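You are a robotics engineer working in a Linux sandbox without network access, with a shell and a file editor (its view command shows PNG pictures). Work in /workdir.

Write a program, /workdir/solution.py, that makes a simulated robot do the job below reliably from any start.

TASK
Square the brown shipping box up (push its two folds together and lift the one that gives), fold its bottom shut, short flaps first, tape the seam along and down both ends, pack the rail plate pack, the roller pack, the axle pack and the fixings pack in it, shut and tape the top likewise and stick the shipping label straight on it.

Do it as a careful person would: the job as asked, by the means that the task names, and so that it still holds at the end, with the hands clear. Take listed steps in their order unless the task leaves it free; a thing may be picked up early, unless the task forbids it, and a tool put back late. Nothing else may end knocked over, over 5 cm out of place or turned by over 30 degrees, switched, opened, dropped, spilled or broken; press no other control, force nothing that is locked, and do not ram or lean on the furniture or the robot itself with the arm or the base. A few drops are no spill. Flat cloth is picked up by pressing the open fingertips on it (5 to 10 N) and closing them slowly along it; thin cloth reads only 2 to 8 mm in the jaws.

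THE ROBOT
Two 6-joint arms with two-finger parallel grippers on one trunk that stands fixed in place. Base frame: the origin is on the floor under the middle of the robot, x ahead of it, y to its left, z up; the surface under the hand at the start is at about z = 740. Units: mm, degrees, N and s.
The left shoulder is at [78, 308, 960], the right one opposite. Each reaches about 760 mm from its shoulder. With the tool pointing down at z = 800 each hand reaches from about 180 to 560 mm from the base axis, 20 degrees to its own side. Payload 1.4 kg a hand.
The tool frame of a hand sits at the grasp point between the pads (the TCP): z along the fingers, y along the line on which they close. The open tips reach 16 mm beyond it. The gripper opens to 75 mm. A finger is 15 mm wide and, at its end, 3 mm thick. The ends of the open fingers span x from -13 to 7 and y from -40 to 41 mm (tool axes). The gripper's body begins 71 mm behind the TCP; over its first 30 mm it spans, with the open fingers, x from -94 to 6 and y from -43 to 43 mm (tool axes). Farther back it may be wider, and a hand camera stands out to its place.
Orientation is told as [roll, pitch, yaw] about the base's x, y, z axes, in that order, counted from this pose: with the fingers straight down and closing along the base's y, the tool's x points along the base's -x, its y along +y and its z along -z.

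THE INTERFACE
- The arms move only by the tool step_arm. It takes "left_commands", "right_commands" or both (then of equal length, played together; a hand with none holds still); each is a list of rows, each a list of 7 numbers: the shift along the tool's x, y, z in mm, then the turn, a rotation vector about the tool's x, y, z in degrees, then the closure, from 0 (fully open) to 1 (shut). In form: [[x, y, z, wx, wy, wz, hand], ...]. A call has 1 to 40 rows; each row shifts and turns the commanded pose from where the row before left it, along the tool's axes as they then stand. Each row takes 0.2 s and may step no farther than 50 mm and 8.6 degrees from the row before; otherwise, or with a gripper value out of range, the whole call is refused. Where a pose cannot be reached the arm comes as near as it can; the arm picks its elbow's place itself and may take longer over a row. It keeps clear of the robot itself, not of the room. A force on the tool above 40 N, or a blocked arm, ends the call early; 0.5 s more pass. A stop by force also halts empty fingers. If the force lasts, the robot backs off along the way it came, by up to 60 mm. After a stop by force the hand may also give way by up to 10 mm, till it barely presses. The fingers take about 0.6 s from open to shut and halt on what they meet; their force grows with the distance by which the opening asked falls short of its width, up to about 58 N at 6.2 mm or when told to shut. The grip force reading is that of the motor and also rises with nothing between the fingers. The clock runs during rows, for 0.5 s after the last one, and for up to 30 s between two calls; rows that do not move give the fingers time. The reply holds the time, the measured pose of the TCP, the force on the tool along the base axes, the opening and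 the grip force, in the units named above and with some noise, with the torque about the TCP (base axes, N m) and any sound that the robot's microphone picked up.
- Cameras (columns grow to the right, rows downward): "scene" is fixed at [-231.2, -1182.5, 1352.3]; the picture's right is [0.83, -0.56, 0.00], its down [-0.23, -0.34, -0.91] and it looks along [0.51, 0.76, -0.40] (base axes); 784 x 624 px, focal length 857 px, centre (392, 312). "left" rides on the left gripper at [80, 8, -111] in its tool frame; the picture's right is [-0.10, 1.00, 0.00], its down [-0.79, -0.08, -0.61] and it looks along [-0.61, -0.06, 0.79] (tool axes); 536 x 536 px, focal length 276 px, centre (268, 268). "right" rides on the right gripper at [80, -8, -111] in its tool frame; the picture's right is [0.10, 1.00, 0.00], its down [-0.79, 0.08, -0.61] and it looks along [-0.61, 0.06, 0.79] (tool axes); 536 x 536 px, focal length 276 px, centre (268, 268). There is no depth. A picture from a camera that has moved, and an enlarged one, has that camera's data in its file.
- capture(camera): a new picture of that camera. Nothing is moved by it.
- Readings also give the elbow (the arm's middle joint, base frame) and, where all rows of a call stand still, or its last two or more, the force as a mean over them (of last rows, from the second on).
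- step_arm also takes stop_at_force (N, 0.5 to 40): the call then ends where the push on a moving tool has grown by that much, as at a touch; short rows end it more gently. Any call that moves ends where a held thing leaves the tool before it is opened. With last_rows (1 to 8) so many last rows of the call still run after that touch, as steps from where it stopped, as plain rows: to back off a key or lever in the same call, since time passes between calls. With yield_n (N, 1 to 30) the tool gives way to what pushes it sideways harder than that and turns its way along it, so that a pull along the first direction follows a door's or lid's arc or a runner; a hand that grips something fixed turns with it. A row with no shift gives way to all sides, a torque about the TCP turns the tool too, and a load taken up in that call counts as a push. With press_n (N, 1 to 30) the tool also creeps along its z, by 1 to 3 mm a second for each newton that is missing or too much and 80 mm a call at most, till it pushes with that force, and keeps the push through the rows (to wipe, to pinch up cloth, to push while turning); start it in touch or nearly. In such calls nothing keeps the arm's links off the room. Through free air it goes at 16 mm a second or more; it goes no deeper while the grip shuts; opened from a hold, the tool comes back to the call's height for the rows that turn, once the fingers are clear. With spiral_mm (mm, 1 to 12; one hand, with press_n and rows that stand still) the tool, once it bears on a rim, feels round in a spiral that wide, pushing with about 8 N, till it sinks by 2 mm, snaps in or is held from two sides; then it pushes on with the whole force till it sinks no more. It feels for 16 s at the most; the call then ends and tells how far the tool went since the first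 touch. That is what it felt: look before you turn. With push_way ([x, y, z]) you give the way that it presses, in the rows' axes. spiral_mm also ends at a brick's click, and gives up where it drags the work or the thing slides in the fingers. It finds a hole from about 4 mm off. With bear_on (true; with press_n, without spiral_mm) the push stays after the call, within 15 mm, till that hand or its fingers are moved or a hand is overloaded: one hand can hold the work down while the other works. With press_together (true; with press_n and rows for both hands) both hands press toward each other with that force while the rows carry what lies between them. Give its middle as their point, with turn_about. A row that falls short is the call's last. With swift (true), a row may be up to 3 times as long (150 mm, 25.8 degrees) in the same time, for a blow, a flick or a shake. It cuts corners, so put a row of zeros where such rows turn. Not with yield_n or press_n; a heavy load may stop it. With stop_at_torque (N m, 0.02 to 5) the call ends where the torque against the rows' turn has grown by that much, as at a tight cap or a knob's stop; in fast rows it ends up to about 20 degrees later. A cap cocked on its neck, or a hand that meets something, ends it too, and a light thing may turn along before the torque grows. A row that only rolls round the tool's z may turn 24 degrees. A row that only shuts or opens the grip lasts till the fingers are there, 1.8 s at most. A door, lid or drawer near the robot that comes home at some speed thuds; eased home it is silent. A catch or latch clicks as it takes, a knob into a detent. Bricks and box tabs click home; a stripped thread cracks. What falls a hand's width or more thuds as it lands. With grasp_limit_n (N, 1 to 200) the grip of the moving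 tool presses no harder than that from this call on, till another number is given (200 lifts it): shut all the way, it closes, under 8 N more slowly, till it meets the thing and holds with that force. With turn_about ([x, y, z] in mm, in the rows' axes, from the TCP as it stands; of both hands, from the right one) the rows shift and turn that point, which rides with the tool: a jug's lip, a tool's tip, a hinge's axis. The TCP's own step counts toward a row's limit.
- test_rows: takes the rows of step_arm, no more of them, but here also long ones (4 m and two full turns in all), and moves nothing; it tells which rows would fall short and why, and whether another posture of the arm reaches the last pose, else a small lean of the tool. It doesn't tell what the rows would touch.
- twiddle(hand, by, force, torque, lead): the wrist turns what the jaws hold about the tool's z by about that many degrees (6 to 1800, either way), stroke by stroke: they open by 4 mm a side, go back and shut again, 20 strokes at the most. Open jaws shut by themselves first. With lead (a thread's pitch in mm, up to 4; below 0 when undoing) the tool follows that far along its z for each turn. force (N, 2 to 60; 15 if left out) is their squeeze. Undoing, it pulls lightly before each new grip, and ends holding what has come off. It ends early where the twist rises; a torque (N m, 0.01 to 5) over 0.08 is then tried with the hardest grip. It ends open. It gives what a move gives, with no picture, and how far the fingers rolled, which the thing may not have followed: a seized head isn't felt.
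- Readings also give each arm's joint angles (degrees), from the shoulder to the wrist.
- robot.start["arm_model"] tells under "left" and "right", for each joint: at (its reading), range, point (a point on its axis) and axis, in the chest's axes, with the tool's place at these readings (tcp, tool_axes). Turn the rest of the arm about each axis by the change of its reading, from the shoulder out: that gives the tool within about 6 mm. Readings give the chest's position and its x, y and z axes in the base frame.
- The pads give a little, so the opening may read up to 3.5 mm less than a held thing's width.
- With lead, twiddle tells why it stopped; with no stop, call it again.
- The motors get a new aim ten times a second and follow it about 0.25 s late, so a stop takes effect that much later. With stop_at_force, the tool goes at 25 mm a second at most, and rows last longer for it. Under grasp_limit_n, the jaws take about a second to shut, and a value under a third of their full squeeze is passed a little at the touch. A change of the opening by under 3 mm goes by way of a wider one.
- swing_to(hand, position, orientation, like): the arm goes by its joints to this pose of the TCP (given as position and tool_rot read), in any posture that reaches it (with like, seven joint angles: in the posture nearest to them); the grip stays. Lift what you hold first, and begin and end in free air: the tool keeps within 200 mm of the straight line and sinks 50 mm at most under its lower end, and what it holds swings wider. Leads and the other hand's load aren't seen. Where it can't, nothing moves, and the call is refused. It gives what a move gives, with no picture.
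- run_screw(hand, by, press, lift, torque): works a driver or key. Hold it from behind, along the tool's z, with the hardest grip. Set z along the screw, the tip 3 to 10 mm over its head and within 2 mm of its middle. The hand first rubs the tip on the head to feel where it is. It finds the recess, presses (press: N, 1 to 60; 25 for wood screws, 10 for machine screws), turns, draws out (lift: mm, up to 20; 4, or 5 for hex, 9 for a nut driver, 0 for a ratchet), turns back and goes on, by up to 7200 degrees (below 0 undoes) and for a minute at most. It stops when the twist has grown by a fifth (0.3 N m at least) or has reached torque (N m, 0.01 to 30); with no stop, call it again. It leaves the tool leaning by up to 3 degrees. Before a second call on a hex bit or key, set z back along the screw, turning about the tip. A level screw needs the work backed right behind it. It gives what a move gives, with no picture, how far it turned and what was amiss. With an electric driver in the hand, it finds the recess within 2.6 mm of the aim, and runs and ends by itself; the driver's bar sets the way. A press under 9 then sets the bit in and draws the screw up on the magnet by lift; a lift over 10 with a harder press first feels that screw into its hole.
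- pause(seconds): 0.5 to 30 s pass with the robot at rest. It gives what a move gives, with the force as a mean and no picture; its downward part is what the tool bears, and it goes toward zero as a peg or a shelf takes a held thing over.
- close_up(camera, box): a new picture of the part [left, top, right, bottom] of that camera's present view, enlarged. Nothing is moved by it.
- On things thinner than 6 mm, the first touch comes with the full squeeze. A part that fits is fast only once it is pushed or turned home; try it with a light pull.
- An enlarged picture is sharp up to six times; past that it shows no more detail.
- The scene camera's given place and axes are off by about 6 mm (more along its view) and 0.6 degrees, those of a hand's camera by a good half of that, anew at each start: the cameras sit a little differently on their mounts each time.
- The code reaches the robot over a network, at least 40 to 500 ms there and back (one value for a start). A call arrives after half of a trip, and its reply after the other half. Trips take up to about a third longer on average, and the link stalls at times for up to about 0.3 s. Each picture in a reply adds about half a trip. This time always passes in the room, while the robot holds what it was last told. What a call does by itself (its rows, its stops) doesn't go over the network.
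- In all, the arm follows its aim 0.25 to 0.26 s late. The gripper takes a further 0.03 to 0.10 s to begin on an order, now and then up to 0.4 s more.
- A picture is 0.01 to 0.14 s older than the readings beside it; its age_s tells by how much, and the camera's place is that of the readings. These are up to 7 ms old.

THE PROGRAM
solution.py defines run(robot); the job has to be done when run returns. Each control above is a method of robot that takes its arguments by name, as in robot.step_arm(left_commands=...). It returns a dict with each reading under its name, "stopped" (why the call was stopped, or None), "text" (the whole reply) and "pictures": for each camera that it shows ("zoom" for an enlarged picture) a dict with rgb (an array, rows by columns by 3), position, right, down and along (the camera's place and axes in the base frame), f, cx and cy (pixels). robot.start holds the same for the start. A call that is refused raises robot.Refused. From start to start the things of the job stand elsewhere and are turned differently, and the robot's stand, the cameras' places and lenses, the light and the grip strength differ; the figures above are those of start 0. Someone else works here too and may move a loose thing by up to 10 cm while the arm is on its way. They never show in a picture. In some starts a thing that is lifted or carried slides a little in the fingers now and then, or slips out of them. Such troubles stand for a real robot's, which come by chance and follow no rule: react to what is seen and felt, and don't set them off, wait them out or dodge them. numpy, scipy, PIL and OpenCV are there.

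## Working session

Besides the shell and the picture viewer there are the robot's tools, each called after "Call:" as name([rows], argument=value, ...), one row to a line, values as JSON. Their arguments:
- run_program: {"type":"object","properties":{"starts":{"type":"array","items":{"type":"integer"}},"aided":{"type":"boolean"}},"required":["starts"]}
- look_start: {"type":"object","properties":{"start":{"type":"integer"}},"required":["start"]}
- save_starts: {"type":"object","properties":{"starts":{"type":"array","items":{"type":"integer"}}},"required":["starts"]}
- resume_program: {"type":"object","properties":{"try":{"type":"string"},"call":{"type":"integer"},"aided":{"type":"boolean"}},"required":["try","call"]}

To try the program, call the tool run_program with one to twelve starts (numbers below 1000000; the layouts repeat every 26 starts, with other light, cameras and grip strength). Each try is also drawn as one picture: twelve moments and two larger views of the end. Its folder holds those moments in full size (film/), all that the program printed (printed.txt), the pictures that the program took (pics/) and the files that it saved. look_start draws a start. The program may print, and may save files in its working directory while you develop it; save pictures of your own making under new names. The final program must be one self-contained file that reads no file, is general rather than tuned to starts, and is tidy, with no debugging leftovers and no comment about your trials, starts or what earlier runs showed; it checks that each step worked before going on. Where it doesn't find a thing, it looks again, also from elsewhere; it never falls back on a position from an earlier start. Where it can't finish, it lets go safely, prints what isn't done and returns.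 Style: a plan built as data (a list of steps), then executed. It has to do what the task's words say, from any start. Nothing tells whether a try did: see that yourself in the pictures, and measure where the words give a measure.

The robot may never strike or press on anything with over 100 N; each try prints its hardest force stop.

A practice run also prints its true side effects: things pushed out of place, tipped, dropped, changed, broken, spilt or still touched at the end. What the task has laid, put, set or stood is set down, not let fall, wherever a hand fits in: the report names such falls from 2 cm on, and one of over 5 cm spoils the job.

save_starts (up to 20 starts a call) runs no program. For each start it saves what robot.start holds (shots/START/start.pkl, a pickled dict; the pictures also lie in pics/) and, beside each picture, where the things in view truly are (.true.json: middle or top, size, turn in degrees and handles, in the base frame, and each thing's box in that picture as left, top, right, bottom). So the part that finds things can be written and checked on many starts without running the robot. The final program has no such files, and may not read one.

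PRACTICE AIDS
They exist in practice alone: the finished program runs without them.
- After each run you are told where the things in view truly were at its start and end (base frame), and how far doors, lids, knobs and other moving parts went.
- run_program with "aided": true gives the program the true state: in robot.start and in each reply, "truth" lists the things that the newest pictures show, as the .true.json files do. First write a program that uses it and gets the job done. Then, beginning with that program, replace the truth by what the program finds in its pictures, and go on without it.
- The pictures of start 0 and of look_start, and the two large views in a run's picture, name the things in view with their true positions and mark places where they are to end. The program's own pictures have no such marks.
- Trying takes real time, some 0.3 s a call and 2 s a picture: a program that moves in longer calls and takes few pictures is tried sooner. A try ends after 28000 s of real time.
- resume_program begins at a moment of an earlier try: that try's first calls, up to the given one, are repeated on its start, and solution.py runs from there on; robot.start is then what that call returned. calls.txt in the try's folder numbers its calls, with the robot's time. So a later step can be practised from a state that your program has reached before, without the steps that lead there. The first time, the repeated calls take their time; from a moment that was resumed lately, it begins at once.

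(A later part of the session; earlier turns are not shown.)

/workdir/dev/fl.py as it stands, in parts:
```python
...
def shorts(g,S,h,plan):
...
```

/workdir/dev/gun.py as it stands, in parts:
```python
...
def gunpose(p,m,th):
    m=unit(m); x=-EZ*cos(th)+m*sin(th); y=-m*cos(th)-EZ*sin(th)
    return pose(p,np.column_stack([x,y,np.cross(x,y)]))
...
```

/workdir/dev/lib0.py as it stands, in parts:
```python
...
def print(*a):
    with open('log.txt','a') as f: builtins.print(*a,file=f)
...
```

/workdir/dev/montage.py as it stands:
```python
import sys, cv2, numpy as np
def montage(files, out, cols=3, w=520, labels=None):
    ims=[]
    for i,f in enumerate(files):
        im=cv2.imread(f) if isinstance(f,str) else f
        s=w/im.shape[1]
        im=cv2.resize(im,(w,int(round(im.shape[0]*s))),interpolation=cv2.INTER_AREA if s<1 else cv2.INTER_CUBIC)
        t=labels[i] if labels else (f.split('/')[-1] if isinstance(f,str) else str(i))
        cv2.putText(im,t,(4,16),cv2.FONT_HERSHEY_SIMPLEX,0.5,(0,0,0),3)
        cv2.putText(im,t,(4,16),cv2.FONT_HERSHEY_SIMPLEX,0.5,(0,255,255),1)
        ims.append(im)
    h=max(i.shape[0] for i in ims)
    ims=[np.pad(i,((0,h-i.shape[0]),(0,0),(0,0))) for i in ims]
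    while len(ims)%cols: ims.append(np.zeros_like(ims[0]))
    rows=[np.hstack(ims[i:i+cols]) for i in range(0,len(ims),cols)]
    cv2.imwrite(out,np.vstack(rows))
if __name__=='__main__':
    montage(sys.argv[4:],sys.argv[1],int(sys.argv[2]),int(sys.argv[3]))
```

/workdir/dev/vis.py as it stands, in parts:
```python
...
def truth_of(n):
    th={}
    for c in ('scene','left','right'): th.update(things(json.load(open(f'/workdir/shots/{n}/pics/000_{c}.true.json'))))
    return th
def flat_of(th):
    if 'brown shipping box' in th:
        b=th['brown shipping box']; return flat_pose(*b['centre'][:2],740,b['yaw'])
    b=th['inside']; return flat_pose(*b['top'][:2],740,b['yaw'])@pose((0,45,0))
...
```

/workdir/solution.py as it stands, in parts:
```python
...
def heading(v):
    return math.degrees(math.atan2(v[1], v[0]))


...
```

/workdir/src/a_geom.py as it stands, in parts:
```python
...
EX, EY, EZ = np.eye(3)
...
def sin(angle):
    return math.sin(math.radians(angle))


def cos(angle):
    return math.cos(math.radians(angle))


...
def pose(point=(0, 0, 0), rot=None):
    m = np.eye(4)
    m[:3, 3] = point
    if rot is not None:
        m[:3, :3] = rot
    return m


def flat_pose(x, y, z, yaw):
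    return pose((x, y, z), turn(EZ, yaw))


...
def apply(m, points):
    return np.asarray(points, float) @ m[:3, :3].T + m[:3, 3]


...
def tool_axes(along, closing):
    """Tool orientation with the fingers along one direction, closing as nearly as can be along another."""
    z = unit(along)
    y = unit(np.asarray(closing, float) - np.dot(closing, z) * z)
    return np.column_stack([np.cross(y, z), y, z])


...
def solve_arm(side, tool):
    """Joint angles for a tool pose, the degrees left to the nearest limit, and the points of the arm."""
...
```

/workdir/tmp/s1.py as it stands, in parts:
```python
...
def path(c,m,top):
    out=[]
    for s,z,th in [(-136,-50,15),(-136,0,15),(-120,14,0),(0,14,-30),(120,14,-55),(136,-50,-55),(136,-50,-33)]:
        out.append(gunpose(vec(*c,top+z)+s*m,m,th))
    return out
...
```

```bash
cd /workdir && cat dev/lib0.py dev/exp.sh dev/show.sh
```

```text
import pickle, time
np.set_printoptions(precision=1, suppress=True, linewidth=170)
import builtins
def print(*a):
    with open('log.txt','a') as f: builtins.print(*a,file=f)
class Rig:
    def __init__(self, robot):
        self.robot = robot
        self.last = robot.start
        if 'left_position' not in self.last: self.last = robot.pause(seconds=0.5)
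        self.aim = {s: self.at(s) for s in SIDES}
        self.grip = {s: float(np.clip(1 - self.last[s + '_width'] / 75, 0, 1)) for s in SIDES}
        for s in SIDES:
            if self.last[s+'_finger_force']>8: self.grip[s]=1.0
        self.n = 0
    def at(self, side):
        r, p, y = self.last[side + '_tool_rot']
        return pose(self.last[side + '_position'], turn(EZ, y) @ turn(EY, p) @ turn(EX, r) @ TOOL_DOWN)
    def force(self, side): return np.array(self.last[side + '_wrist_force'])
    def move(self, left=None, right=None, speed=200., spin=40., lg=None, rg=None, rest=0, tag='', **kw):
        paths = {}
        for s, w, g in (('left', left, lg), ('right', right, rg)):
            if w is None and g is None: continue
            if g is not None: self.grip[s] = g
            if w is None: w = self.aim[s]
            paths[s] = [self.aim[s]] + (list(w) if isinstance(w, list) else [w])
        n = max(len(p) for p in paths.values())
        for s in paths: paths[s] += [paths[s][-1]] * (n - len(paths[s]))
        fine = {s: [] for s in paths}
        for i in range(1, n):
            k = 1
            for s in paths:
                d, a = gap(paths[s][i - 1], paths[s][i])
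                k = max(k, math.ceil(d / (speed * .2)), math.ceil(a / (spin * .2)))
            for s in paths: fine[s] += [blend(paths[s][i - 1], paths[s][i], (j + 1) / k) for j in range(k)]
        for s in paths:
            fine[s] += [fine[s][-1]] * rest
            sp = [solve_arm(s, p)[1] for p in fine[s]]
            if min(sp) < 1: print('  !! unreachable', tag, s, int(np.argmin(sp)), len(sp), min(sp), solve_arm(s, fine[s][int(np.argmin(sp))])[0])
        total = len(next(iter(fine.values())))
        for i in range(0, total, 40):
            args = {}
            for s in paths:
                prev = self.aim[s]; rows = []
                for p in fine[s][i:i + 40]:
                    d = inverse(prev) @ p
                    rows.append([float(v) for v in (*d[:3, 3], *to_rotvec(d[:3, :3]), self.grip[s])]); prev = p
                args[s + '_commands'] = rows; self.aim[s] = prev
            self.last = self.robot.step_arm(**args, **kw)
            if self.last['stopped']:
                print('  STOPPED', tag, self.last['stopped'])
                for s in paths: self.aim[s] = self.at(s)
                break
            extra = [l for l in self.last['text'].split('\n') if not l.startswith(('time', 'left_', 'right_', 'chest', 'left joints', 'right joints', 'stops so'))]
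            if extra: print('  TEXT', extra)
        for s in paths: self.show(s, tag)
        return not self.last['stopped']
    def show(self, s, tag=''):
        a = self.at(s); I=lambda v: ','.join('%d' % round(x) for x in v)
        e = a[:3, 3] - self.aim[s][:3, 3]
        pickle.dump({k:v for k,v in self.last.items() if k!='pictures'}, open('last.pkl','wb'))
        if tag or norm(e) > 8: print(f"{self.last['time']:.0f} {tag} {s[0]} at {I(a[:3, 3])} err {I(e)} F {I(self.force(s))} w{self.last[s + '_width']:.0f}")
    def snap(self, cam, box=None, tag=''):
        r = self.robot.capture(camera=cam) if box is None else self.robot.close_up(camera=cam, box=[int(v) for v in box])
        pic = next(iter(r['pictures'].values()))
        self.n += 1
        d = dict(pic); d['truth'] = r.get('truth'); d['read'] = {k: v for k, v in self.last.items() if k not in ('pictures', 'text', 'truth')}; d['cam'] = cam; d['tag'] = tag
        pickle.dump(d, open(f'snap{self.n:03d}.pkl', 'wb'))
        self.truth = r.get('truth')
        return d
def things(t):
    if isinstance(t, dict): t = t.get('things', t)
    return {x['name'].replace('brown shipping box ', ''): x for x in t or []}
def state(g, tag=''):
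    t = things(g.last.get('truth'))
    ab = {'left':'L','right':'R','front':'F','back':'B','wall':'w','bottom':'b','top':'t','flap':''}
    s = ' '.join(''.join(ab[w] for w in k.split()) + '=%d' % v['now'] for k, v in sorted(t.items(), key=lambda kv: kv[0].split()[::-1]) if 'now' in v and 'gun' not in k)
    b = t.get('brown shipping box')
    print('     >>', tag, s, (b['centre'], b['yaw'], b['tilt']) if b else '', *[(k[:3], t[k]['centre'], t[k]['yaw'], t[k]['tilt']) for k in g.watch if k in t])
    return t
Rig.watch = []
def tip(point, R, at=(-3, 0, 16)):
    return pose(np.asarray(point, float) - R @ vec(*at), R)
def D(x,y,z,yaw=0,pitch=0,roll=0): return pose((x,y,z),turn(EZ,yaw)@turn(EY,-pitch)@turn(EX,roll)@TOOL_DOWN)
def zoom(g, point, size, tag=''):
    if not hasattr(g,'sc'):
        g.sc = g.robot.start['pictures'].get('scene') or g.snap('scene')
    p = g.sc
    c = np.array([p['right'], p['down'], p['along']]) @ (np.asarray(point) - p['position'])
    u, v = c[:2] / c[2] * p['f'] + [p['cx'], p['cy']]; h = size / 2 / c[2] * p['f']; w = h * 784 / 624
    return g.snap('scene', [max(0,u - w), max(0,v - h), min(784,u + w), min(624,v + h)], tag)
KP=vec(80,80,80,10,10,10)
def push(side,T,F,at=(-3,0,16)):
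    q=solve_arm(side,T)[0]
    return arm_frames(side,q+np.degrees(joint_torques(side,q,at,np.asarray(F,float))/KP))[0]
def jl(g,s):
    q=solve_arm(s,g.at(s))[0]; tool,pts,ax=arm_frames(s,q)
    tau=joint_torques(s,q,(0,0,0),g.force(s))+ax@g.last[s+'_wrist_torque']
    print('       dq',q-solve_arm(s,g.aim[s])[0],'tau',tau)
import itertools
def pick(side,make,*ranges,blocks=(),opening=0):
    best=None
    for par in itertools.product(*ranges):
        path=make(*par); sc=99
        for T in path:
            c,r,s=arm_balls(side,T,opening); sc=min(sc,s,np.min((block_distances(c,list(blocks)+STAND_BLOCKS+[TABLE_BLOCK])-r)[FINGER_COUNT:]))
            if best and sc<best[0]: break
        if not best or sc>best[0]: best=(sc,par,path)
    print('  pick',side,round(best[0]),best[1]); return best[1]
def swing(g,left=None,right=None,**k):
    out={}
    for s,T in (('left',left),('right',right)):
        if T is None: continue
        out[s]=[]; a=solve_arm(s,g.aim[s])[0]
        for t in (T if isinstance(T,list) else [T]):
            b=solve_arm(s,t)[0]; out[s]+=[arm_frames(s,a+(b-a)*i/8)[0] for i in range(1,9)]; a=b
    return g.move(**out,**k)
#!/bin/bash
# usage: dev/exp.sh < experiment code
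cd /workdir; cat > dev/cur_exp.py; cat src/a_geom.py src/b_body.py dev/lib0.py dev/cur_exp.py > solution.py; python3 dev/mock.py
#!/bin/bash
# usage: dev/show.sh COLS W  : log of the last run + montage of its pictures in tmp/m1.png
cd /workdir; d=$(ls -d runs/* | tail -1); echo $d; grep -A12 Traceback $d/printed.txt; cat $d/log.txt | sed 's/[A-Z][bt]=0 //g; s/\.0\b//g; s/  */ /g; s/\[ /[/g' | cut -c1-${3:-150}
python3 - $d ${1:-3} ${2:-400} <<'PY'
import sys,glob,pickle; sys.path.insert(0,'/workdir/dev')
from montage import montage
ps=[pickle.load(open(f,'rb')) for f in sorted(glob.glob(sys.argv[1]+'/snap*.pkl'))]
if ps: montage([p['rgb'][...,::-1].copy() for p in ps],'/workdir/tmp/m1.png',int(sys.argv[2]),int(sys.argv[3]),['%d %s'%(i+1,p['tag']) for i,p in enumerate(ps)])
PY
```

```bash
cd /workdir && cat dev/sq.py dev/gun.py dev/qt.py dev/fl.py; cat dev/vis.py; tail -40 solution.py
```

```text
def wall(g):
    t=things(g.last['truth']); return t['left wall']['now'] if 'left wall' in t else t['right wall']['now'] if 'right wall' in t else 180-t['back wall']['now']
def boxF(g):
    b=things(g.last['truth'])['brown shipping box']; return flat_pose(*b['centre'][:2],740,b['yaw'])

def shift_pack(g,name,to,yaw):
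    t=things(g.last['truth'])[name]; x,y,z=t['centre']; a=wrap(t['yaw'],180)
    g.move(left=[D(x,y,840,a),D(x,y,763,a)],lg=0); g.move(lg=1,grasp_limit_n=15)
    g.move(left=[D(x,y,840,a),D(*to,840,yaw),D(*to,764,yaw)]); g.move(lg=0,grasp_limit_n=200); g.move(left=D(*to,860,yaw))
def square(g,lean=.35):
    F=boxF(g); Q=F[:3,:3]
    P=lambda u,v,z: apply(F,(u,v,z))
    RL=Q@tool_axes((sin(35),0.2,-cos(35)),(-1,0,0)); RR=Q@tool_axes((0,lean,-1),(-1,0,0))
    g.move(left=tip(P(-150,0,70),RL),right=tip(P(312,0,70),RR),lg=1,rg=1)
    g.move(left=tip(P(-150,0,-12),RL),right=tip(P(312,0,-12),RR),speed=60)
    zl=apply(g.at('left'),(-3,0,16))[2]-740; zr=apply(g.at('right'),(-3,0,16))[2]-740
    g.move(left=tip(P(-132,0,zl+3),RL),right=tip(P(312,0,zr+1),RR),speed=60)
    def L(f): return push('left',tip(P(-132,0,zl),RL),Q@(f*.8,0,-8))
    def R(a,f): return push('right',tip(P(116+170*cos(a),0,zr+170*sin(a)-np.interp(a,[20,70],[0,18])),RR),Q@(-f,0,0))
    for f in (0,12): g.move(left=L(f),right=R(0,f),speed=60)
    for f in (14,18,22,26):
        g.move(left=L(f),right=R(8,f),speed=60,tag='f%d'%f); state(g)
        if wall(g)>4: break
    else: print('not opened')
    ff=lambda a: np.interp(a,[0,15,30,50,70],[f,f*.9,11,6,3]); A=np.arange(10,75,5)
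    g.move(left=[L(ff(a)) for a in A],right=[R(a,ff(a)) for a in A],speed=80); state(g)
    g.move(right=[R(a,0) for a in range(70,0,-5)],speed=60); state(g)
    g.move(left=[shifted(g.aim['left'],Q@(-30,0,30)),shifted(g.aim['left'],Q@(-40,0,80))],right=shifted(g.aim['right'],Q@(20,0,50))); state(g)
def bend(g,plan,tl=58,lean=.35):
    F=boxF(g); Q=F[:3,:3]; a0=wall(g)
    P=lambda u,v,z: apply(F,(u,v,z))
    RL=Q@tool_axes((sin(tl),0.3,-cos(tl)),(-1,0,0)); RR=Q@tool_axes((0,lean,-1),(-1,0,0))
    R=lambda a,o=0,up=0: push('right',tip(P(110+o+170*cos(a),0,170*sin(a)-20),RR),Q@(-(up and np.interp(a,[10,20,30,60],[0,12,11,2])),0,0))
    g.move(left=[tip(P(-150,0,70),RL),tip(P(-142,0,30),RL),tip(P(-142,0,-10),RL)],right=[R(a0,40),R(a0,20),R(a0)],lg=1,rg=1,speed=100,tag='back')
    out=[]
    for a1 in plan:
        if a1<0: g.last=g.robot.pause(seconds=-a1)
        else:
            A=np.linspace(a0,a1,int(abs(a1-a0)/5)+2)[1:]; up=a1>a0 and a1<85; a0=a1
            g.move(right=[R(a,0,up) for a in A],speed=80,rest=2)
        out.append('%d:%.1f'%(a1,wall(g)))
    print(*out)
def overbend(g,top=135,hold=25,lean=.2):
    F=boxF(g); Q=F[:3,:3]; a0=wall(g)
    P=lambda u,v,z: apply(F,(u,v,z))
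    RL=Q@tool_axes((sin(42),0.15,-cos(42)),(-1,0,0))
    def R(a,o=0,dn=0):
        t=np.interp(a,[50,100],[20,0]); RR=Q@tool_axes((-sin(t),0,-cos(t)),(0,-1,0))
        return tip(P(124+o+170*cos(a),0,4+170*sin(a)-dn),RR,(-26,0,-4))
    g.move(left=[tip(P(-160,0,70),RL),tip(P(-140,0,30),RL),tip(P(-140,0,-4),RL)],right=[R(a0,60,-30),R(a0,25),R(a0,10)],lg=1,rg=.2,speed=100,tag='back')
    g.move(right=[R(a,-12,np.interp(a,[70,100],[5,18])) for a in np.linspace(a0,100,8)],speed=80,tag='100'); state(g); g.snap('scene')
    g.move(left=[tip(P(-160,0,25),RL),tip(P(-270,0,90),RL)]); state(g)
    g.move(right=[R(a,-8,18) for a in np.linspace(100,top,6)],speed=80,tag='top'); state(g); g.snap('scene')
    g.last=g.robot.pause(seconds=hold); state(g)
    g.move(right=[R(a,0,0) for a in np.linspace(top,70,10)]+[R(70,30,-30)],speed=80); state(g); g.snap('scene')
def gunG(t):
    R=turn(EZ,t['yaw']); return pose(vec(*t['centre'])-R@vec(-139,52,0),R)
def gunpose(p,m,th):
    m=unit(m); x=-EZ*cos(th)+m*sin(th); y=-m*cos(th)-EZ*sin(th)
    return pose(p,np.column_stack([x,y,np.cross(x,y)]))
def news(g,tag=''):
    for k,t in things(g.last.get('truth')).items():
        if 'tape' in k: print('   **',tag,{a:b for a,b in t.items() if a not in('box','size','foot_top_z')})
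def clamp(side,C,beta,gam,cam,out=0,off=(0,0)):
    # C: frame at the box centre, x along the box to the right, y forward, z up
    s=-1 if side=='left' else 1
    d=vec(0,cos(gam),-sin(gam)); along=-s*EX*cos(beta)+d*sin(beta)
    x=cam*unit(-s*EX*sin(beta)-d*cos(beta))
    R=np.column_stack([x,np.cross(along,x),along])
    return C@pose(vec(s*(124+out),*off)-R@vec(6*cam,0,16),R)
def quarter(g,x,y,yaw,z0,z1,par=(30,20,1),f=4.5,dx=0,top=178):
    C=lambda a,z: flat_pose(x,y,740+z,yaw)@pose((0,dx*a/90,0),turn(EX,-a)); Q=turn(EZ,yaw)
    RL=Q@tool_axes((cos(38),.2,-sin(38)),(-1,0,0))
    def both(L): return dict(left=[push('left',tip(apply(C(a,z),(-124-o,0,0)),RL),Q@(n,0,0)) for a,z,o,n in L],right=[push('right',clamp('right',C(a,z),*par,o),Q@(-n,0,0)) for a,z,o,n in L])
    g.move(**both([(0,z0+90,40,0),(0,z0,40,0)]),lg=1,rg=0,tag='near')
    g.move(**both([(0,z0,0,0),(0,z0,0,f)]),speed=60,rest=2,tag='clamp'); state(g); g.snap('scene')
    for A in ((0,),(15,30),(45,60),(75,90)):
        g.move(**both([(a,top,0,f) for a in A]),speed=100,spin=25,tag='turned'); state(g)
    g.snap('scene')
    g.move(**both([(90,z1-4,0,f)]),speed=60,tag='down')
    g.move(**both([(90,z1-4,0,0),(90,z1-4,50,0)]),speed=60); state(g); g.snap('scene')
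def standC(g,sign=1):
    b=things(g.last['truth'])['brown shipping box']; a=wall(g)
    return flat_pose(*b['centre'],b['yaw'])@pose((85*cos(a),86*sign,0))
def shortpose(side,S,h,th,beta,gam,r=62,o=0):
    s=-1 if side=='left' else 1
    R=clamp(side,S,beta,gam,-1)[:3,:3]
    return tip(apply(S,(s*(120-r*sin(th)+(3+o)*cos(th)),0,h+r*cos(th)+(3+o)*sin(th))),R,(2,0,16))
def shorts(g,S,h,plan):
    par={s:pick(s,lambda b0,b1,ga:[shortpose(s,S,h,t,np.interp(t,[0,120],[b0,b1]),ga,o=o) for t,o in ((0,35),(0,0),(60,0),(140,0))],(20,30,40),(52,60),(60,75,90),opening=45) for s in SIDES}
    go=lambda L,**k: g.move(**{s:[shortpose(s,S,h,t,np.interp(t,[0,120],par[s][:2]),par[s][2],o=o) for t,o in L] for s in SIDES},**k)
    swing(g,**{s:shortpose(s,S,h,0,par[s][0],par[s][2],o=45) for s in SIDES},lg=.4,rg=.4); a0=0
    for a1 in plan:
        if a1<0: g.last=g.robot.pause(seconds=-a1)
        else:
            A=np.linspace(a0,a1,int(abs(a1-a0)/10)+2); a0=a1
            go([(a,0) for a in A],speed=100,rest=1)
        state(g,a1)
        if a1 in(95,145): g.snap('scene')
    go([(0,35)]); g.snap('scene')
import sys, pickle, json, glob
sys.path.insert(0,'/workdir/src'); sys.path.insert(0,'/workdir/dev')
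from a_geom import *
from montage import montage
np.set_printoptions(precision=2,suppress=True,linewidth=170)
def things(t):
    if isinstance(t, dict): t = t.get('things', t)
    return {x['name'].replace('brown shipping box ', ''): x for x in t or []}
def campose(p):
    R=np.column_stack([p['right'],p['down'],p['along']]); u,s,v=np.linalg.svd(R)
    return pose(p['position'],u@v)
def proj(p,P,T=None):
    c=apply(inverse(campose(p) if T is None else T),P)
    return c[...,:2]/c[...,2:]*p['f']+[p['cx']-.5,p['cy']-.5]
def back(p,uv,z,T=None):
    T=campose(p) if T is None else T
    uv=np.atleast_2d(np.array(uv,float))
    d=np.column_stack([(uv[:,0]+.5-p['cx'])/p['f'],(uv[:,1]+.5-p['cy'])/p['f'],np.ones(len(uv))])@T[:3,:3].T
    return T[:3,3]+d*((z-T[2,3])/d[:,2:])
def loadpic(path):
    d=json.load(open(path.replace('.png','.json'))); d['rgb']=cv2.imread(path)[...,::-1].copy(); return d
def ortho(p,F,xr,yr,s=1.0,T=None):
    xs=np.arange(xr[0],xr[1],1/s); ys=np.arange(yr[1],yr[0],-1/s)
    X,Y=np.meshgrid(xs,ys); P=apply(F,np.stack([X,Y,0*X],-1))
    uv=proj(p,P,T).astype(np.float32)
    return cv2.remap(np.ascontiguousarray(p['rgb'][...,::-1]),uv[...,0],uv[...,1],cv2.INTER_CUBIC)
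def grid(im,xr,yr,s,step=20):
    for x in range(int(np.ceil(xr[0]/step))*step,int(xr[1]),step):
        for y in range(int(np.ceil(yr[0]/step))*step,int(yr[1]),step):
            cv2.drawMarker(im,(int(round((x-xr[0])*s)),int(round((yr[1]-y)*s))),(255,255,0),cv2.MARKER_CROSS,4)
        cv2.putText(im,str(x),(int((x-xr[0])*s)-8,12),0,.35,(0,255,255),1)
    for y in range(int(np.ceil(yr[0]/step))*step,int(yr[1]),step): cv2.putText(im,str(y),(0,int((yr[1]-y)*s)+4),0,.35,(0,255,255),1)
    return im
def truth_of(n):
    th={}
    for c in ('scene','left','right'): th.update(things(json.load(open(f'/workdir/shots/{n}/pics/000_{c}.true.json'))))
    return th
def flat_of(th):
    if 'brown shipping box' in th:
        b=th['brown shipping box']; return flat_pose(*b['centre'][:2],740,b['yaw'])
    b=th['inside']; return flat_pose(*b['top'][:2],740,b['yaw'])@pose((0,45,0))
exec(open('/workdir/src/b_body.py').read())
def clamp(side,C,beta,gam,cam,out=0,off=(0,0)):
    # C: frame at the box centre, x along the box to the right, y forward, z up
    s=-1 if side=='left' else 1
    d=vec(0,cos(gam),-sin(gam)); along=-s*EX*cos(beta)+d*sin(beta)
    x=cam*unit(-s*EX*sin(beta)-d*cos(beta))
    R=np.column_stack([x,np.cross(along,x),along])
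    return C@pose(vec(s*(124+out),*off)-R@vec(6*cam,0,16),R)
def quarter(g,x,y,yaw,z0,z1,par=(30,20,1),f=4.5,dx=0,top=178):
    C=lambda a,z: flat_pose(x,y,740+z,yaw)@pose((0,dx*a/90,0),turn(EX,-a)); Q=turn(EZ,yaw)
    RL=Q@tool_axes((cos(38),.2,-sin(38)),(-1,0,0))
    def both(L): return dict(left=[push('left',tip(apply(C(a,z),(-124-o,0,0)),RL),Q@(n,0,0)) for a,z,o,n in L],right=[push('right',clamp('right',C(a,z),*par,o),Q@(-n,0,0)) for a,z,o,n in L])
    g.move(**both([(0,z0+90,40,0),(0,z0,40,0)]),lg=1,rg=0,tag='near')
    g.move(**both([(0,z0,0,0),(0,z0,0,f)]),speed=60,rest=2,tag='clamp'); state(g); g.snap('scene')
    for A in ((0,),(15,30),(45,60),(75,90)):
        g.move(**both([(a,top,0,f) for a in A]),speed=100,spin=25,tag='turned'); state(g)
    g.snap('scene')
    g.move(**both([(90,z1-4,0,f)]),speed=60,tag='down')
    g.move(**both([(90,z1-4,0,0),(90,z1-4,50,0)]),speed=60); state(g); g.snap('scene')
def standC(g,sign=1):
    b=things(g.last['truth'])['brown shipping box']; a=wall(g)
    return flat_pose(*b['centre'],b['yaw'])@pose((85*cos(a),86*sign,0))
def shortpose(side,S,h,th,beta,gam,r=62,o=0):
    s=-1 if side=='left' else 1
    R=clamp(side,S,beta,gam,-1)[:3,:3]
    return tip(apply(S,(s*(120-r*sin(th)+(3+o)*cos(th)),0,h+r*cos(th)+(3+o)*sin(th))),R,(2,0,16))
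def shorts(g,S,h,plan):
    par={s:pick(s,lambda b0,b1,ga:[shortpose(s,S,h,t,np.interp(t,[0,120],[b0,b1]),ga,o=o) for t,o in ((0,35),(0,0),(60,0),(140,0))],(20,30,40),(52,60),(60,75,90),opening=45) for s in SIDES}
    go=lambda L,**k: g.move(**{s:[shortpose(s,S,h,t,np.interp(t,[0,120],par[s][:2]),par[s][2],o=o) for t,o in L] for s in SIDES},**k)
    swing(g,**{s:shortpose(s,S,h,0,par[s][0],par[s][2],o=45) for s in SIDES},lg=.4,rg=.4); a0=0
    for a1 in plan:
        if a1<0: g.last=g.robot.pause(seconds=-a1)
        else:
            A=np.linspace(a0,a1,int(abs(a1-a0)/10)+2); a0=a1
            go([(a,0) for a in A],speed=100,rest=1)
        state(g,a1)
        if a1 in(95,145): g.snap('scene')
    go([(0,35)]); g.snap('scene')
def run(robot):
    g=Rig(robot); S=flat_pose(395,-87,740,-104)
    shorts(g,S,172,(50,95,0,95,-15,0,120,-15,0,145,0,145,-20,0))
```

View /workdir/start0/pics/000_scene.png

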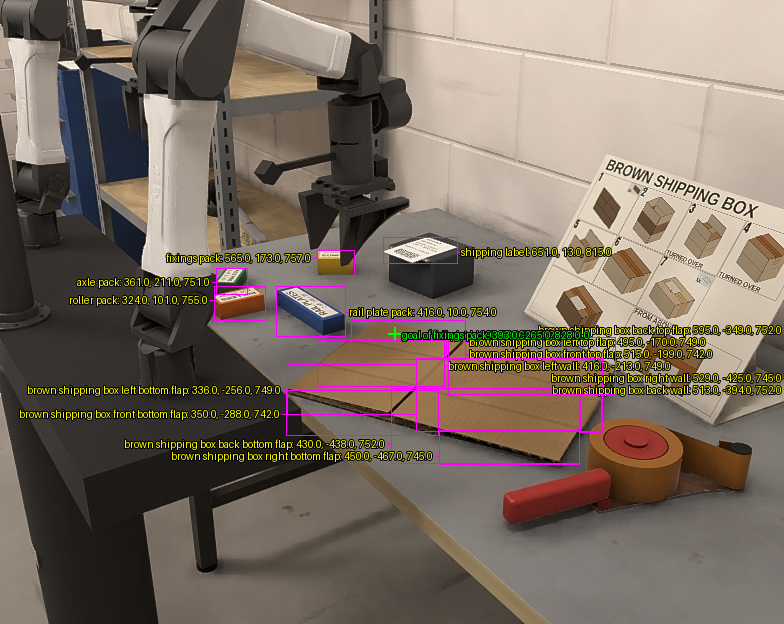

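```bash
cd /workdir
cat shots/2/pics/000_scene.true.json | python3 -c "
import json,sys
d=json.load(sys.stdin)
for k,v in (d.items() if isinstance(d,dict) else [('things',d)]):
    if k=='things':
        for t in v: print(t)
    else: print(k,v)
"; ls runs/028_start2; tail -5 runs/028_start2/calls.txt; cat dev/mock.py
```

```text
time_s 0.0
{'name': 'brown shipping box', 'centre': [428.0, -150.0, 742.0], 'size': [240.0, 101.0, 4.0], 'yaw': -75.0, 'tilt': 0, 'foot_top_z': [740.0, 743.0]}
{'name': 'rail plate pack', 'centre': [421.0, 72.0, 754.0], 'size': [155.0, 43.0, 28.0], 'yaw': 174.0, 'tilt': 0, 'foot_top_z': [740.0, 768.0], 'box': [224, 302, 347, 345]}
{'name': 'brown shipping box inside', 'top': [385.0, -162.0, 828.0], 'size': [228.0, 158.0], 'yaw': -75.0}
{'name': 'roller pack', 'centre': [397.0, 161.0, 755.0], 'size': [82.0, 44.0, 30.0], 'yaw': 19.0, 'tilt': 0, 'foot_top_z': [740.0, 770.0], 'box': [211, 289, 278, 325]}
{'name': 'axle pack', 'centre': [502.0, 164.0, 751.0], 'size': [74.0, 40.0, 22.0], 'yaw': 88.0, 'tilt': 0, 'foot_top_z': [740.0, 762.0], 'box': [291, 285, 335, 306]}
{'name': 'fixings pack', 'centre': [419.0, 299.0, 757.0], 'size': [70.0, 46.0, 34.0], 'yaw': 63.0, 'tilt': 0, 'foot_top_z': [740.0, 774.0], 'box': [208, 266, 245, 298]}
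{'name': 'shipping label', 'centre': [655.0, 160.0, 815.0], 'size': [76.0, 114.0, 0.0], 'yaw': -70.0, 'tilt': 0, 'foot_top_z': [814.0, 816.0], 'box': [360, 237, 444, 257]}
{'name': 'brown shipping box left bottom flap', 'centre': [332.0, -140.0, 749.0], 'handles': [[306.0, -175.0, 750.0]], 'moves': 'turns', 'axis': [0.26, -0.96, 0.03], 'pivot': [374.0, -129.0, 749.0], 'now': 0.0, 'shut_open': [90.0, 0.0], 'box': [210, 366, 373, 431]}
{'name': 'brown shipping box front bottom flap', 'centre': [338.0, -175.0, 742.0], 'handles': [[294.0, -146.0, 742.0]], 'moves': 'turns', 'axis': [-0.26, 0.96, 0.0], 'pivot': [379.0, -164.0, 742.0], 'now': 0.0, 'shut_open': [90.0, 0.0], 'box': [207, 389, 366, 468]}
{'name': 'brown shipping box left wall', 'centre': [419.0, -116.0, 749.0], 'moves': 'turns', 'axis': [-0.96, -0.26, 0.0], 'pivot': [441.0, -198.0, 750.0], 'now': 2.0, 'shut_open': [90.0, 0.0], 'box': [272, 346, 435, 404]}
{'name': 'brown shipping box left top flap', 'centre': [506.0, -93.0, 749.0], 'handles': [[539.0, -84.0, 749.0]], 'moves': 'turns', 'axis': [-0.26, 0.96, -0.03], 'pivot': [464.0, -104.0, 749.0], 'now': 0.0, 'shut_open': [90.0, 0.0], 'box': [335, 331, 482, 379]}
{'name': 'brown shipping box front top flap', 'centre': [519.0, -126.0, 742.0], 'handles': [[552.0, -116.0, 742.0]], 'moves': 'turns', 'axis': [0.26, -0.96, 0.0], 'pivot': [477.0, -137.0, 742.0], 'now': 0.0, 'shut_open': [90.0, 0.0]}
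{'name': 'brown shipping box back bottom flap', 'centre': [382.0, -339.0, 752.0], 'handles': [[359.0, -386.0, 752.0]], 'moves': 'turns', 'axis': [0.26, -0.96, 0.0], 'pivot': [424.0, -327.0, 752.0], 'now': 0.0, 'shut_open': [90.0, 0.0], 'box': [309, 406, 578, 537]}
{'name': 'brown shipping box back wall', 'centre': [473.0, -314.0, 752.0], 'moves': 'turns', 'axis': [-0.96, -0.26, 0.0], 'pivot': [504.0, -430.0, 750.0], 'now': 178.0, 'shut_open': [90.0, 0.0], 'box': [372, 378, 643, 495]}
{'name': 'brown shipping box right bottom flap', 'centre': [395.0, -372.0, 745.0], 'handles': [[355.0, -354.0, 744.0]], 'moves': 'turns', 'axis': [-0.26, 0.96, -0.03], 'pivot': [437.0, -360.0, 745.0], 'now': -0.0, 'shut_open': [90.0, 0.0], 'box': [364, 464, 580, 539]}
{'name': 'brown shipping box right wall', 'centre': [482.0, -348.0, 745.0], 'moves': 'turns', 'axis': [-0.96, -0.26, 0.0], 'pivot': [460.0, -266.0, 743.0], 'now': 2.0, 'shut_open': [90.0, 0.0], 'box': [578, 456, 640, 497]}
calls.txt
film
film.png
last.pkl
log.txt
pics
printed.txt
snap001.pkl
snap002.pkl
snap003.pkl
snap004.pkl
snap005.pkl
solution.py
85 434.1 s capture
86 454.6 s pause
87 458.6 s step_arm
88 459.4 s step_arm
89 459.4 s capture
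import sys, pickle, json, os
sys.path.insert(0,'/workdir')
import solution as S, numpy as np
from scipy.spatial.transform import Rotation
class Mock:
    class Refused(Exception): pass
    def __init__(s,n):
        s.start=pickle.load(open(f'/workdir/shots/{n}/start.pkl','rb'))
        th={}
        for c in ('scene','left','right'):
            for t in json.load(open(f'/workdir/shots/{n}/pics/000_{c}.true.json'))['things']: th[t['name']]=t
        s.start['truth']=list(th.values()); s.r=dict(s.start)
        if os.environ.get('FROM'):
            s.r.update(pickle.load(open(os.environ['FROM'],'rb'))); s.start=dict(s.r)
        s.T={}
        for k in S.SIDES:
            r,p,y=s.r[k+'_tool_rot']; s.T[k]=S.pose(s.r[k+'_position'],S.turn(S.EZ,y)@S.turn(S.EY,p)@S.turn(S.EX,r)@S.TOOL_DOWN)
    def step_arm(s,left_commands=None,right_commands=None,**kw):
        for k,rows in (('left',left_commands),('right',right_commands)):
            for r in rows or []:
                s.T[k]=s.T[k]@S.pose(r[:3],S.from_rotvec(r[3:6])); s.r[k+'_width']=75*(1-r[6])
            p=s.T[k][:3,3].copy(); p[2]+=max(0,740-S.apply(s.T[k],(-3,0,16))[2])
            s.r[k+'_position']=list(p); s.r[k+'_tool_rot']=list(Rotation.from_matrix(s.T[k][:3,:3]@S.TOOL_DOWN).as_euler('xyz',degrees=True))
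        return dict(s.r)
    def pause(s,**k): return dict(s.r)
    def capture(s,camera,**k): return dict(s.r,pictures={camera:s.start['pictures'][camera]})
    close_up=capture
os.makedirs('/tmp/mock',exist_ok=True); os.chdir('/tmp/mock'); open('log.txt','w').close()
import warnings; warnings.simplefilter('ignore')
S.run(Mock(int(os.environ.get('S',2))))
print(''.join(l for l in open('log.txt') if '!!' in l) or 'reach ok')
```

```bash
cd /workdir && for d in runs/0*; do if grep -q "gunpose(" $d/solution.py; then n=$(awk '/^def run/{f=1} f' $d/solution.py | grep -c "gun"); echo $d $n; fi; done; awk '/^def run/{f=1} f' runs/014_start10/solution.py; python3 - <<'E'
import sys; sys.path.insert(0,'/workdir/dev')
from vis import *
for n in range(26):
    th=truth_of(n); F=flat_of(th)
    g=th.get('tape gun'); l=th.get('shipping label')
    print(n,F[:2,3].round(),round(heading(F[:3,0])),'gun',g and (g['centre'][:2],g['yaw']),'label',l and (l['centre'][:2],l['yaw']))
for k,v in truth_of(3).items():
    if 'tape' in k or 'goal' in k: print(v)
E
```

```text
runs/014_start10 3
runs/015_start10 2
runs/016_start10 0
runs/017_start10 0
runs/018_start13 0
runs/019_start10 0
runs/020_start10 0
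runs/021_start2 0
runs/022_start2 0
runs/023_start2 0
runs/024_start2 0
runs/025_start2 0
runs/026_start2 0
runs/027_start2 0
runs/028_start2 0
def run(robot):
    g=Rig(robot); F=boxF(g); Q=F[:3,:3]; P=lambda u,v,z: apply(F,(u,v,z))
    G=gunG({'centre':[419,-541,769],'yaw':10})
    H=pose((-200,36,0),tool_axes((sin(30),0,-cos(30)),EY))
    T=G@H
    g.move(right=[shifted(T,(0,0,150)),shifted(T,(-15,0,60))],rg=0,left=[D(*P(-80,-40,120),0,15),D(*P(-80,-40,0),0,15)],tag='pre')
    g.move(right=T,speed=80); g.move(rg=1,rest=3,tag='shut'); g.snap('right',tag='shut'); news(g)
    G2=G@pose((-104,60,0),turn(EZ,30))@pose((104,-60,0))
    g.move(right=G2@H,speed=100); g.move(rg=0,rest=2); g.move(right=shifted(G2@H,(0,0,120))); g.snap('right',tag='turned'); news(g)
    t=things(g.truth); G=gunG(t['red tape gun']) if 'red tape gun' in t else G2
    H=pose((-185,36,0),tool_axes((sin(20),0,-cos(20)),-EY)); T=G@H
    g.move(right=[D(*(T[:3,3]+(-50,40,130)),-50),shifted(T,(0,0,120)),T],tag='rev')
    g.move(rg=1,rest=3,tag='shut'); g.snap('right',tag='shut'); news(g)
    g.move(right=shifted(T,(0,0,120)),speed=100,rest=3,tag='lift'); news(g); g.snap('scene'); print(g.last['right_wrist_torque'])
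    m=-Q[:,0]
    W=lambda u,z,th: gunpose(P(u,70,14+12+z),m,th)@H
    g.move(right=[shifted(T,(0,50,240)),W(260,80,-20)],rest=3,tag='up'); g.snap('right',tag='up'); g.snap('scene'); news(g)
    for z in (20,0,-10,-20):
        g.move(right=W(260,z,-20),speed=50,rest=2,tag='z%d'%z)
    news(g); zoom(g,P(200,30,80),350,'touch')
    for u in (240,210,180,150):
        g.move(right=W(u,-20,-20),speed=50,rest=2,tag='u%d'%u)
    news(g); zoom(g,P(200,30,80),350,'rolled')
    for th in (0,20,35,45,55):
        g.move(right=W(150,-15,th),speed=80,rest=2,tag='th%d'%th)
    news(g); zoom(g,P(200,30,80),350,'tilted')
    g.move(right=W(140,40,55),speed=50,rest=2,tag='off'); zoom(g,P(200,30,80),350,'off')
    g.move(right=W(120,100,30),speed=50,rest=2,tag='off2'); zoom(g,P(200,30,80),350,'off2'); news(g)
0 [ 433. -244.] -62 gun None label ([651.0, 13.0], -81.0)
1 [ 423. -149.] -66 gun None label ([623.0, 0.0], -60.0)
2 [ 428. -150.] -75 gun None label ([655.0, 160.0], -70.0)
3 [ 355. -178.] -64 gun None label ([518.0, 55.0], -70.0)
4 [ 342. -117.] -86 gun None label ([496.0, 199.0], -91.0)
5 [ 426. -218.] -90 gun None label ([554.0, 93.0], -93.0)
6 [ 495. -215.] -90 gun None label ([670.0, 20.0], -90.0)
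7 [ 364. -220.] -69 gun None label ([566.0, 98.0], -91.0)
8 [ 405. -243.] -83 gun None label ([559.0, 5.0], -98.0)
9 [ 437. -204.] -100 gun None label ([619.0, -20.0], -58.0)
10 [447. -71.] -100 gun None label ([570.0, 120.0], -90.0)
11 [ 517. -124.] -94 gun None label ([728.0, 0.0], -64.0)
12 [ 452. -286.] -84 gun None label ([509.0, 27.0], -92.0)
13 [482. -98.] -105 gun None label ([688.0, 111.0], -94.0)
14 [ 495. -165.] -90 gun None label ([670.0, 70.0], -90.0)
15 [523. -90.] -96 gun None label ([743.0, 169.0], -89.0)
16 [ 421. -218.] -76 gun None label ([669.0, -29.0], -125.0)
17 [ 499. -127.] -83 gun None label ([726.0, 42.0], -83.0)
18 [ 345. -165.] -90 gun None label ([520.0, 70.0], -90.0)
19 [ 495. -165.] -90 gun None label ([670.0, 70.0], -90.0)
20 [ 513. -198.] -91 gun None label ([692.0, -60.0], -91.0)
21 [ 483. -123.] -63 gun None label ([693.0, 100.0], -100.0)
22 [ 445. -215.] -90 gun None label ([620.0, 20.0], -90.0)
23 [ 371. -255.] -83 gun None label ([521.0, 4.0], -87.0)
24 [ 394. -175.] -72 gun None label ([624.0, 65.0], -84.0)
25 [ 395. -215.] -90 gun None label ([570.0, 20.0], -90.0)
```

```bash
cd /workdir && python3 - <<'E'
import sys; sys.path.insert(0,'/workdir/dev')
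from vis import *
for n in range(26):
    th=truth_of(n); F=flat_of(th)
    g=th.get('red tape gun')
    print(n,g and (g['centre'][:2],g['yaw']),end='; ')
print()
for k,v in truth_of(10).items():
    if 'tape' in k or 'goal' in k: print(v)
E
awk '/^def run/{f=1} f' runs/015_start10/solution.py; ls runs/014_start10 runs/015_start10 | head -50; ls pics tmp
```

```text
0 None; 1 None; 2 None; 3 None; 4 None; 5 None; 6 None; 7 None; 8 None; 9 None; 10 None; 11 None; 12 None; 13 None; 14 None; 15 ([543.0, -501.0], 12.0); 16 None; 17 None; 18 None; 19 None; 20 None; 21 None; 22 None; 23 None; 24 None; 25 None; 
def run(robot):
    g=Rig(robot); F=flat_pose(448,-72,740,-101); Q=F[:3,:3]; P=lambda u,v,z: apply(F,(u,v,z))
    H=pose((-185,36,0),tool_axes((sin(20),0,-cos(20)),-EY))
    m=-Q[:,0]
    F0=flat_pose(447,-71,740,-100)
    g.aim['right']=gunpose(apply(F0,(120,70,126)),-F0[:3,0],30)@H
    W=lambda u,v,z,th,f: push('right',gunpose(P(u,v,14+12+z),m,th)@H,(0,0,-f),at=inverse(H)[:3,3])
    for th,f,v,a,b in ((-20,14,90,270,170),(-50,8,30,270,190),(10,8,20,270,170),(-10,8,60,170,270)):
        g.move(right=[W(a,v,50,th,-4),W(a,v,0,th,0)]); g.move(right=W(a,v,0,th,f),speed=80,rest=4,tag='press')
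        g.move(right=[W(u,v,0,th,f) for u in np.linspace(a,b,4)[1:]],speed=50,tag='rolled'); zoom(g,P(200,30,80),350,'th%d f%d'%(th,f))
        g.move(right=[W(b,v,0,th,0),W(b,v,50,th,-4)],tag='up')
    news(g); zoom(g,P(200,30,80),350,'end')
runs/014_start10:
calls.txt
film
film.png
last.pkl
log.txt
pics
printed.txt
snap001.pkl
snap002.pkl
snap003.pkl
snap004.pkl
snap005.pkl
snap006.pkl
snap007.pkl
snap008.pkl
snap009.pkl
snap010.pkl
snap011.pkl
solution.py

runs/015_start10:
calls.txt
film
film.png
last.pkl
log.txt
pics
printed.txt
snap001.pkl
snap002.pkl
snap003.pkl
snap004.pkl
snap005.pkl
snap006.pkl
solution.py
pics:

tmp:
e.py
last.pkl
lay.py
lay2.py
m1.png
m2.png
o.txt
s1.py
s2.py
s3.py
t1.py
t2.py
```

```bash
cd /workdir && python3 - <<'E'
import sys; sys.path.insert(0,'/workdir/dev')
from vis import *
ps=[pickle.load(open(f,'rb')) for f in sorted(glob.glob('runs/014_start10/snap*.pkl'))]
ps=[ps[i] for i in (0,1,2,4,6,8)]
montage([p['rgb'][...,::-1].copy() for p in ps],'tmp/m1.png',3,420,[p['tag'] for p in ps])
E
```

```text
(no output)
```

View /workdir/tmp/m1.png

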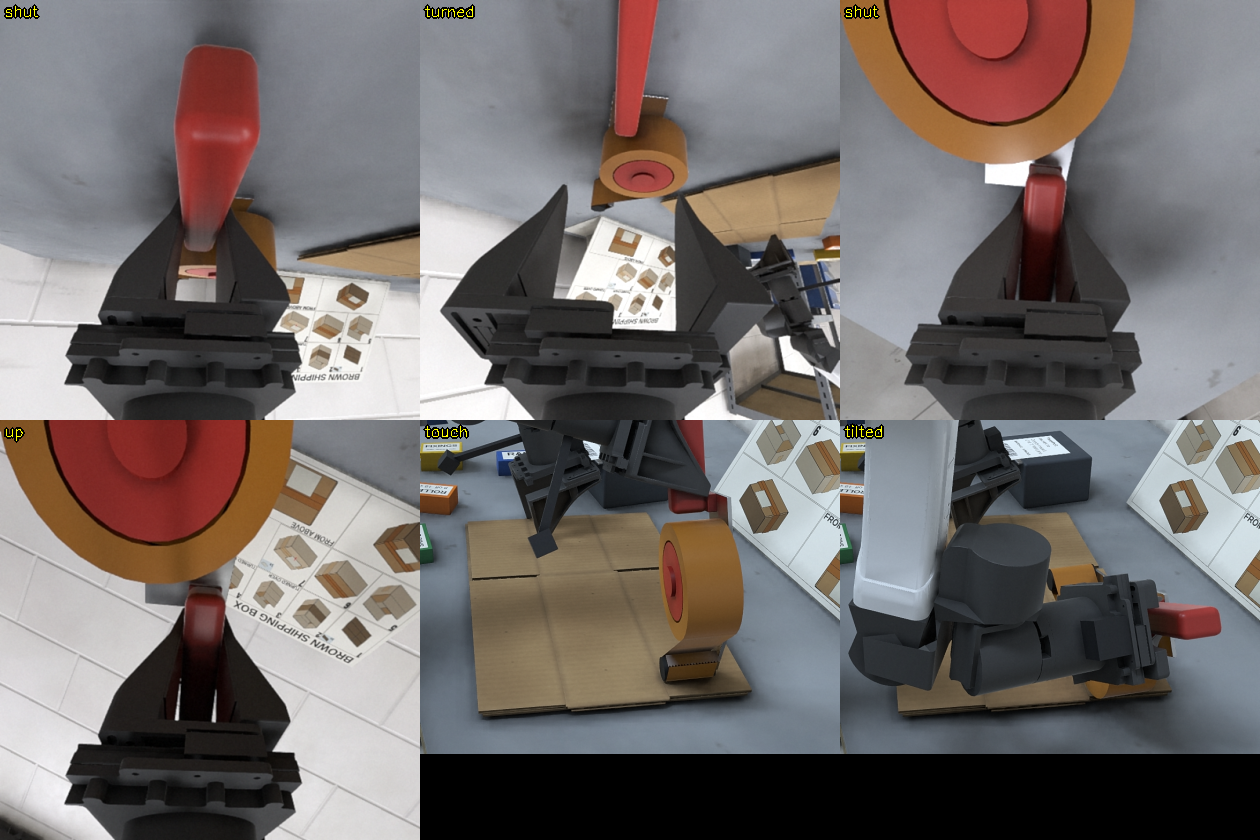

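```bash
cd /workdir && cat > tmp/s4.py <<'E'
import sys; sys.path.insert(0,'/workdir/dev')
from vis import *
exec(open('/workdir/dev/gun.py').read())
def path(S,h,H,t0=10):
    m=-S[:3,0]; W=lambda u,z,th: gunpose(apply(S,(u,0,h+z)),m,th)@H
    return [W(160,-55,t0),W(134,-55,t0),W(134,12,t0),W(60,25,0),W(-60,25,-25),W(-134,25,-55),W(-134,-60,-55),W(-134,-60,-30),W(-165,-60,-30)]
for h in (186,105):
  for tilt,gx in ((20,-185),(35,-200),(5,-185)):
    H=pose((gx,36,0),tool_axes((sin(tilt),0,-cos(tilt)),-EY))
    print('h',h,'tilt',tilt)
    for yaw in (-105,-90,-75,-60,-45,-30):
        row=''
        for x in (340,400,460,520):
            row+=' | '+' '.join('%3d'%max(-9,min(solve_arm('right',T)[1] for T in path(flat_pose(x,y,740,yaw),h,H))) for y in (0,-100,-200,-300))
        print('  ',yaw,row)
E
python3 tmp/s4.py
```

```text
h 186 tilt 20
   -105  |  -9  -9  -9   2 |  -9  -9  -9  11 |  -9  -9  -9   9 |  -9  -9  -9  -4
   -90  |  -9  -9  -6  10 |  -9  -9  11  15 |  -9  -9  10  21 |  -9  -9   0  26
   -75  |  -9   0  10  12 |  -9   9  16  20 |  -9   9  22  28 |  -9   2  28  23
   -60  |   1  14  13  12 |   7  20  21  23 |   7  27  30  10 |   3  27  14  -7
   -45  |  21  19  15  -3 |  27  27  24  -6 |  24  20   5  -9 |   0  -3  -9  -9
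   -30  |  28  24  11  -9 |  18  13  -6  -9 |  -5  -9  -9  -9 |  -9  -9  -9  -9
h 186 tilt 35
   -105  |  -9  -9  -9  -9 |  -9  -9  -9  -9 |  -9  -9  -9  -9 |  -9  -9  -9  -9
   -90  |  -9  -9  -9  -9 |  -9  -9  -9  -9 |  -9  -9  -9  -1 |  -9  -9  -9  -9
   -75  |  -9  -9  -9  -4 |  -9  -9  -9  17 |  -9  -9   0   3 |  -9  -9  -2  -9
   -60  |  -9  -9  -2  -5 |  -9  -3  16  -8 |  -9   3  -1  -9 |  -9  -9  -9  -9
   -45  |  -8  15   3  -9 |   3   5  -9  -9 |  -9  -9  -9  -9 |  -9  -9  -9  -9
   -30  |   4  -1  -9  -9 |  -9  -9  -9  -9 |  -9  -9  -9  -9 |  -9  -9  -9  -9
h 186 tilt 5
   -105  |  -9  -9   4   9 |  -9  -9  10  16 |  -9  -9  13  22 |  -9  -9  -3  27
   -90  |  -9   7  10  14 |  -9  13  17  23 |  -9   7  24  31 |  -9  -5  29  37
   -75  |   7  14  15  17 |   5  21  24  23 |   0  28  33  30 |  -9  33  40  33
   -60  |  22  21  20  10 |  29  30  26  10 |  35  38  31  13 |  31  41  32  20
   -45  |  31  28  14   0 |  39  29  12   0 |  39  32  14   0 |  28  26  15  -4
   -30  |  33  16   2  -9 |  32  14   0  -9 |  23  14   0  -9 |  -2  -3  -9  -9
h 105 tilt 20
   -105  |  -9  -9  -9   9 |  -9  -9  -9  11 |  -9  -9  -9  14 |  -9  -9  -9  10
   -90  |  -9  -9   9  10 |  -9  -9  11  15 |  -9  -9  15  21 |  -9  -9  15  26
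   -75  |  -9  10  10  12 |  -9  13  16  20 |  -9  18  22  28 |  -9  16  28  36
   -60  |  14  14  13  12 |  19  20  21  12 |  22  27  30  18 |  16  34  36  13
   -45  |  21  19  14   8 |  27  27  14  -2 |  35  35  18  -2 |  20  17   3  -9
   -30  |  28  17   7  -9 |  35  17  -1  -9 |  14   9  -7  -9 |  -9  -9  -9  -9
h 105 tilt 35
   -105  |  -9  -9  -9  -9 |  -9  -9  -9  -9 |  -9  -9  -9  -9 |  -9  -9  -9  -9
   -90  |  -9  -9  -9  -4 |  -9  -9  -9  13 |  -9  -9  -9  18 |  -9  -9  -9   8
   -75  |  -9  -9  -9  13 |  -9  -9  14  18 |  -9  -9  19  21 |  -9  -9  15  11
   -60  |  -9  -1  16  17 |  -9  17  18  17 |  -9  21  23   0 |  -9  14   1  -9
   -45  |  10  17  17  -1 |  21  21  16  -9 |  11   8  -5  -9 |  -9  -9  -9  -9
   -30  |  22  19   5  -9 |   5   2  -9  -9 |  -9  -9  -9  -9 |  -9  -9  -9  -9
h 105 tilt 5
   -105  |  -9  -9  -3   6 |  -9  -5   0  11 |  -9  -9   9  19 |  -9  -9   7  27
   -90  |  -9  -2   3  14 |  -9   5  11  20 |  -9  17  22  23 |  -9   4  29  28
   -75  |   7   6  15   6 |  15  18  21   7 |   9  28  23   9 |   0  34  26  14
   -60  |  19  21  11  -4 |  29  23   9  -6 |  35  23   9  -4 |  41  25  12   0
   -45  |  25  12  -1  -9 |  24   9  -4  -9 |  24   9  -4  -9 |  25  11  -1  -9
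   -30  |  12   0  -9  -9 |  10  -4  -9  -9 |  10  -4  -9  -9 |   8  -1  -9  -9
```

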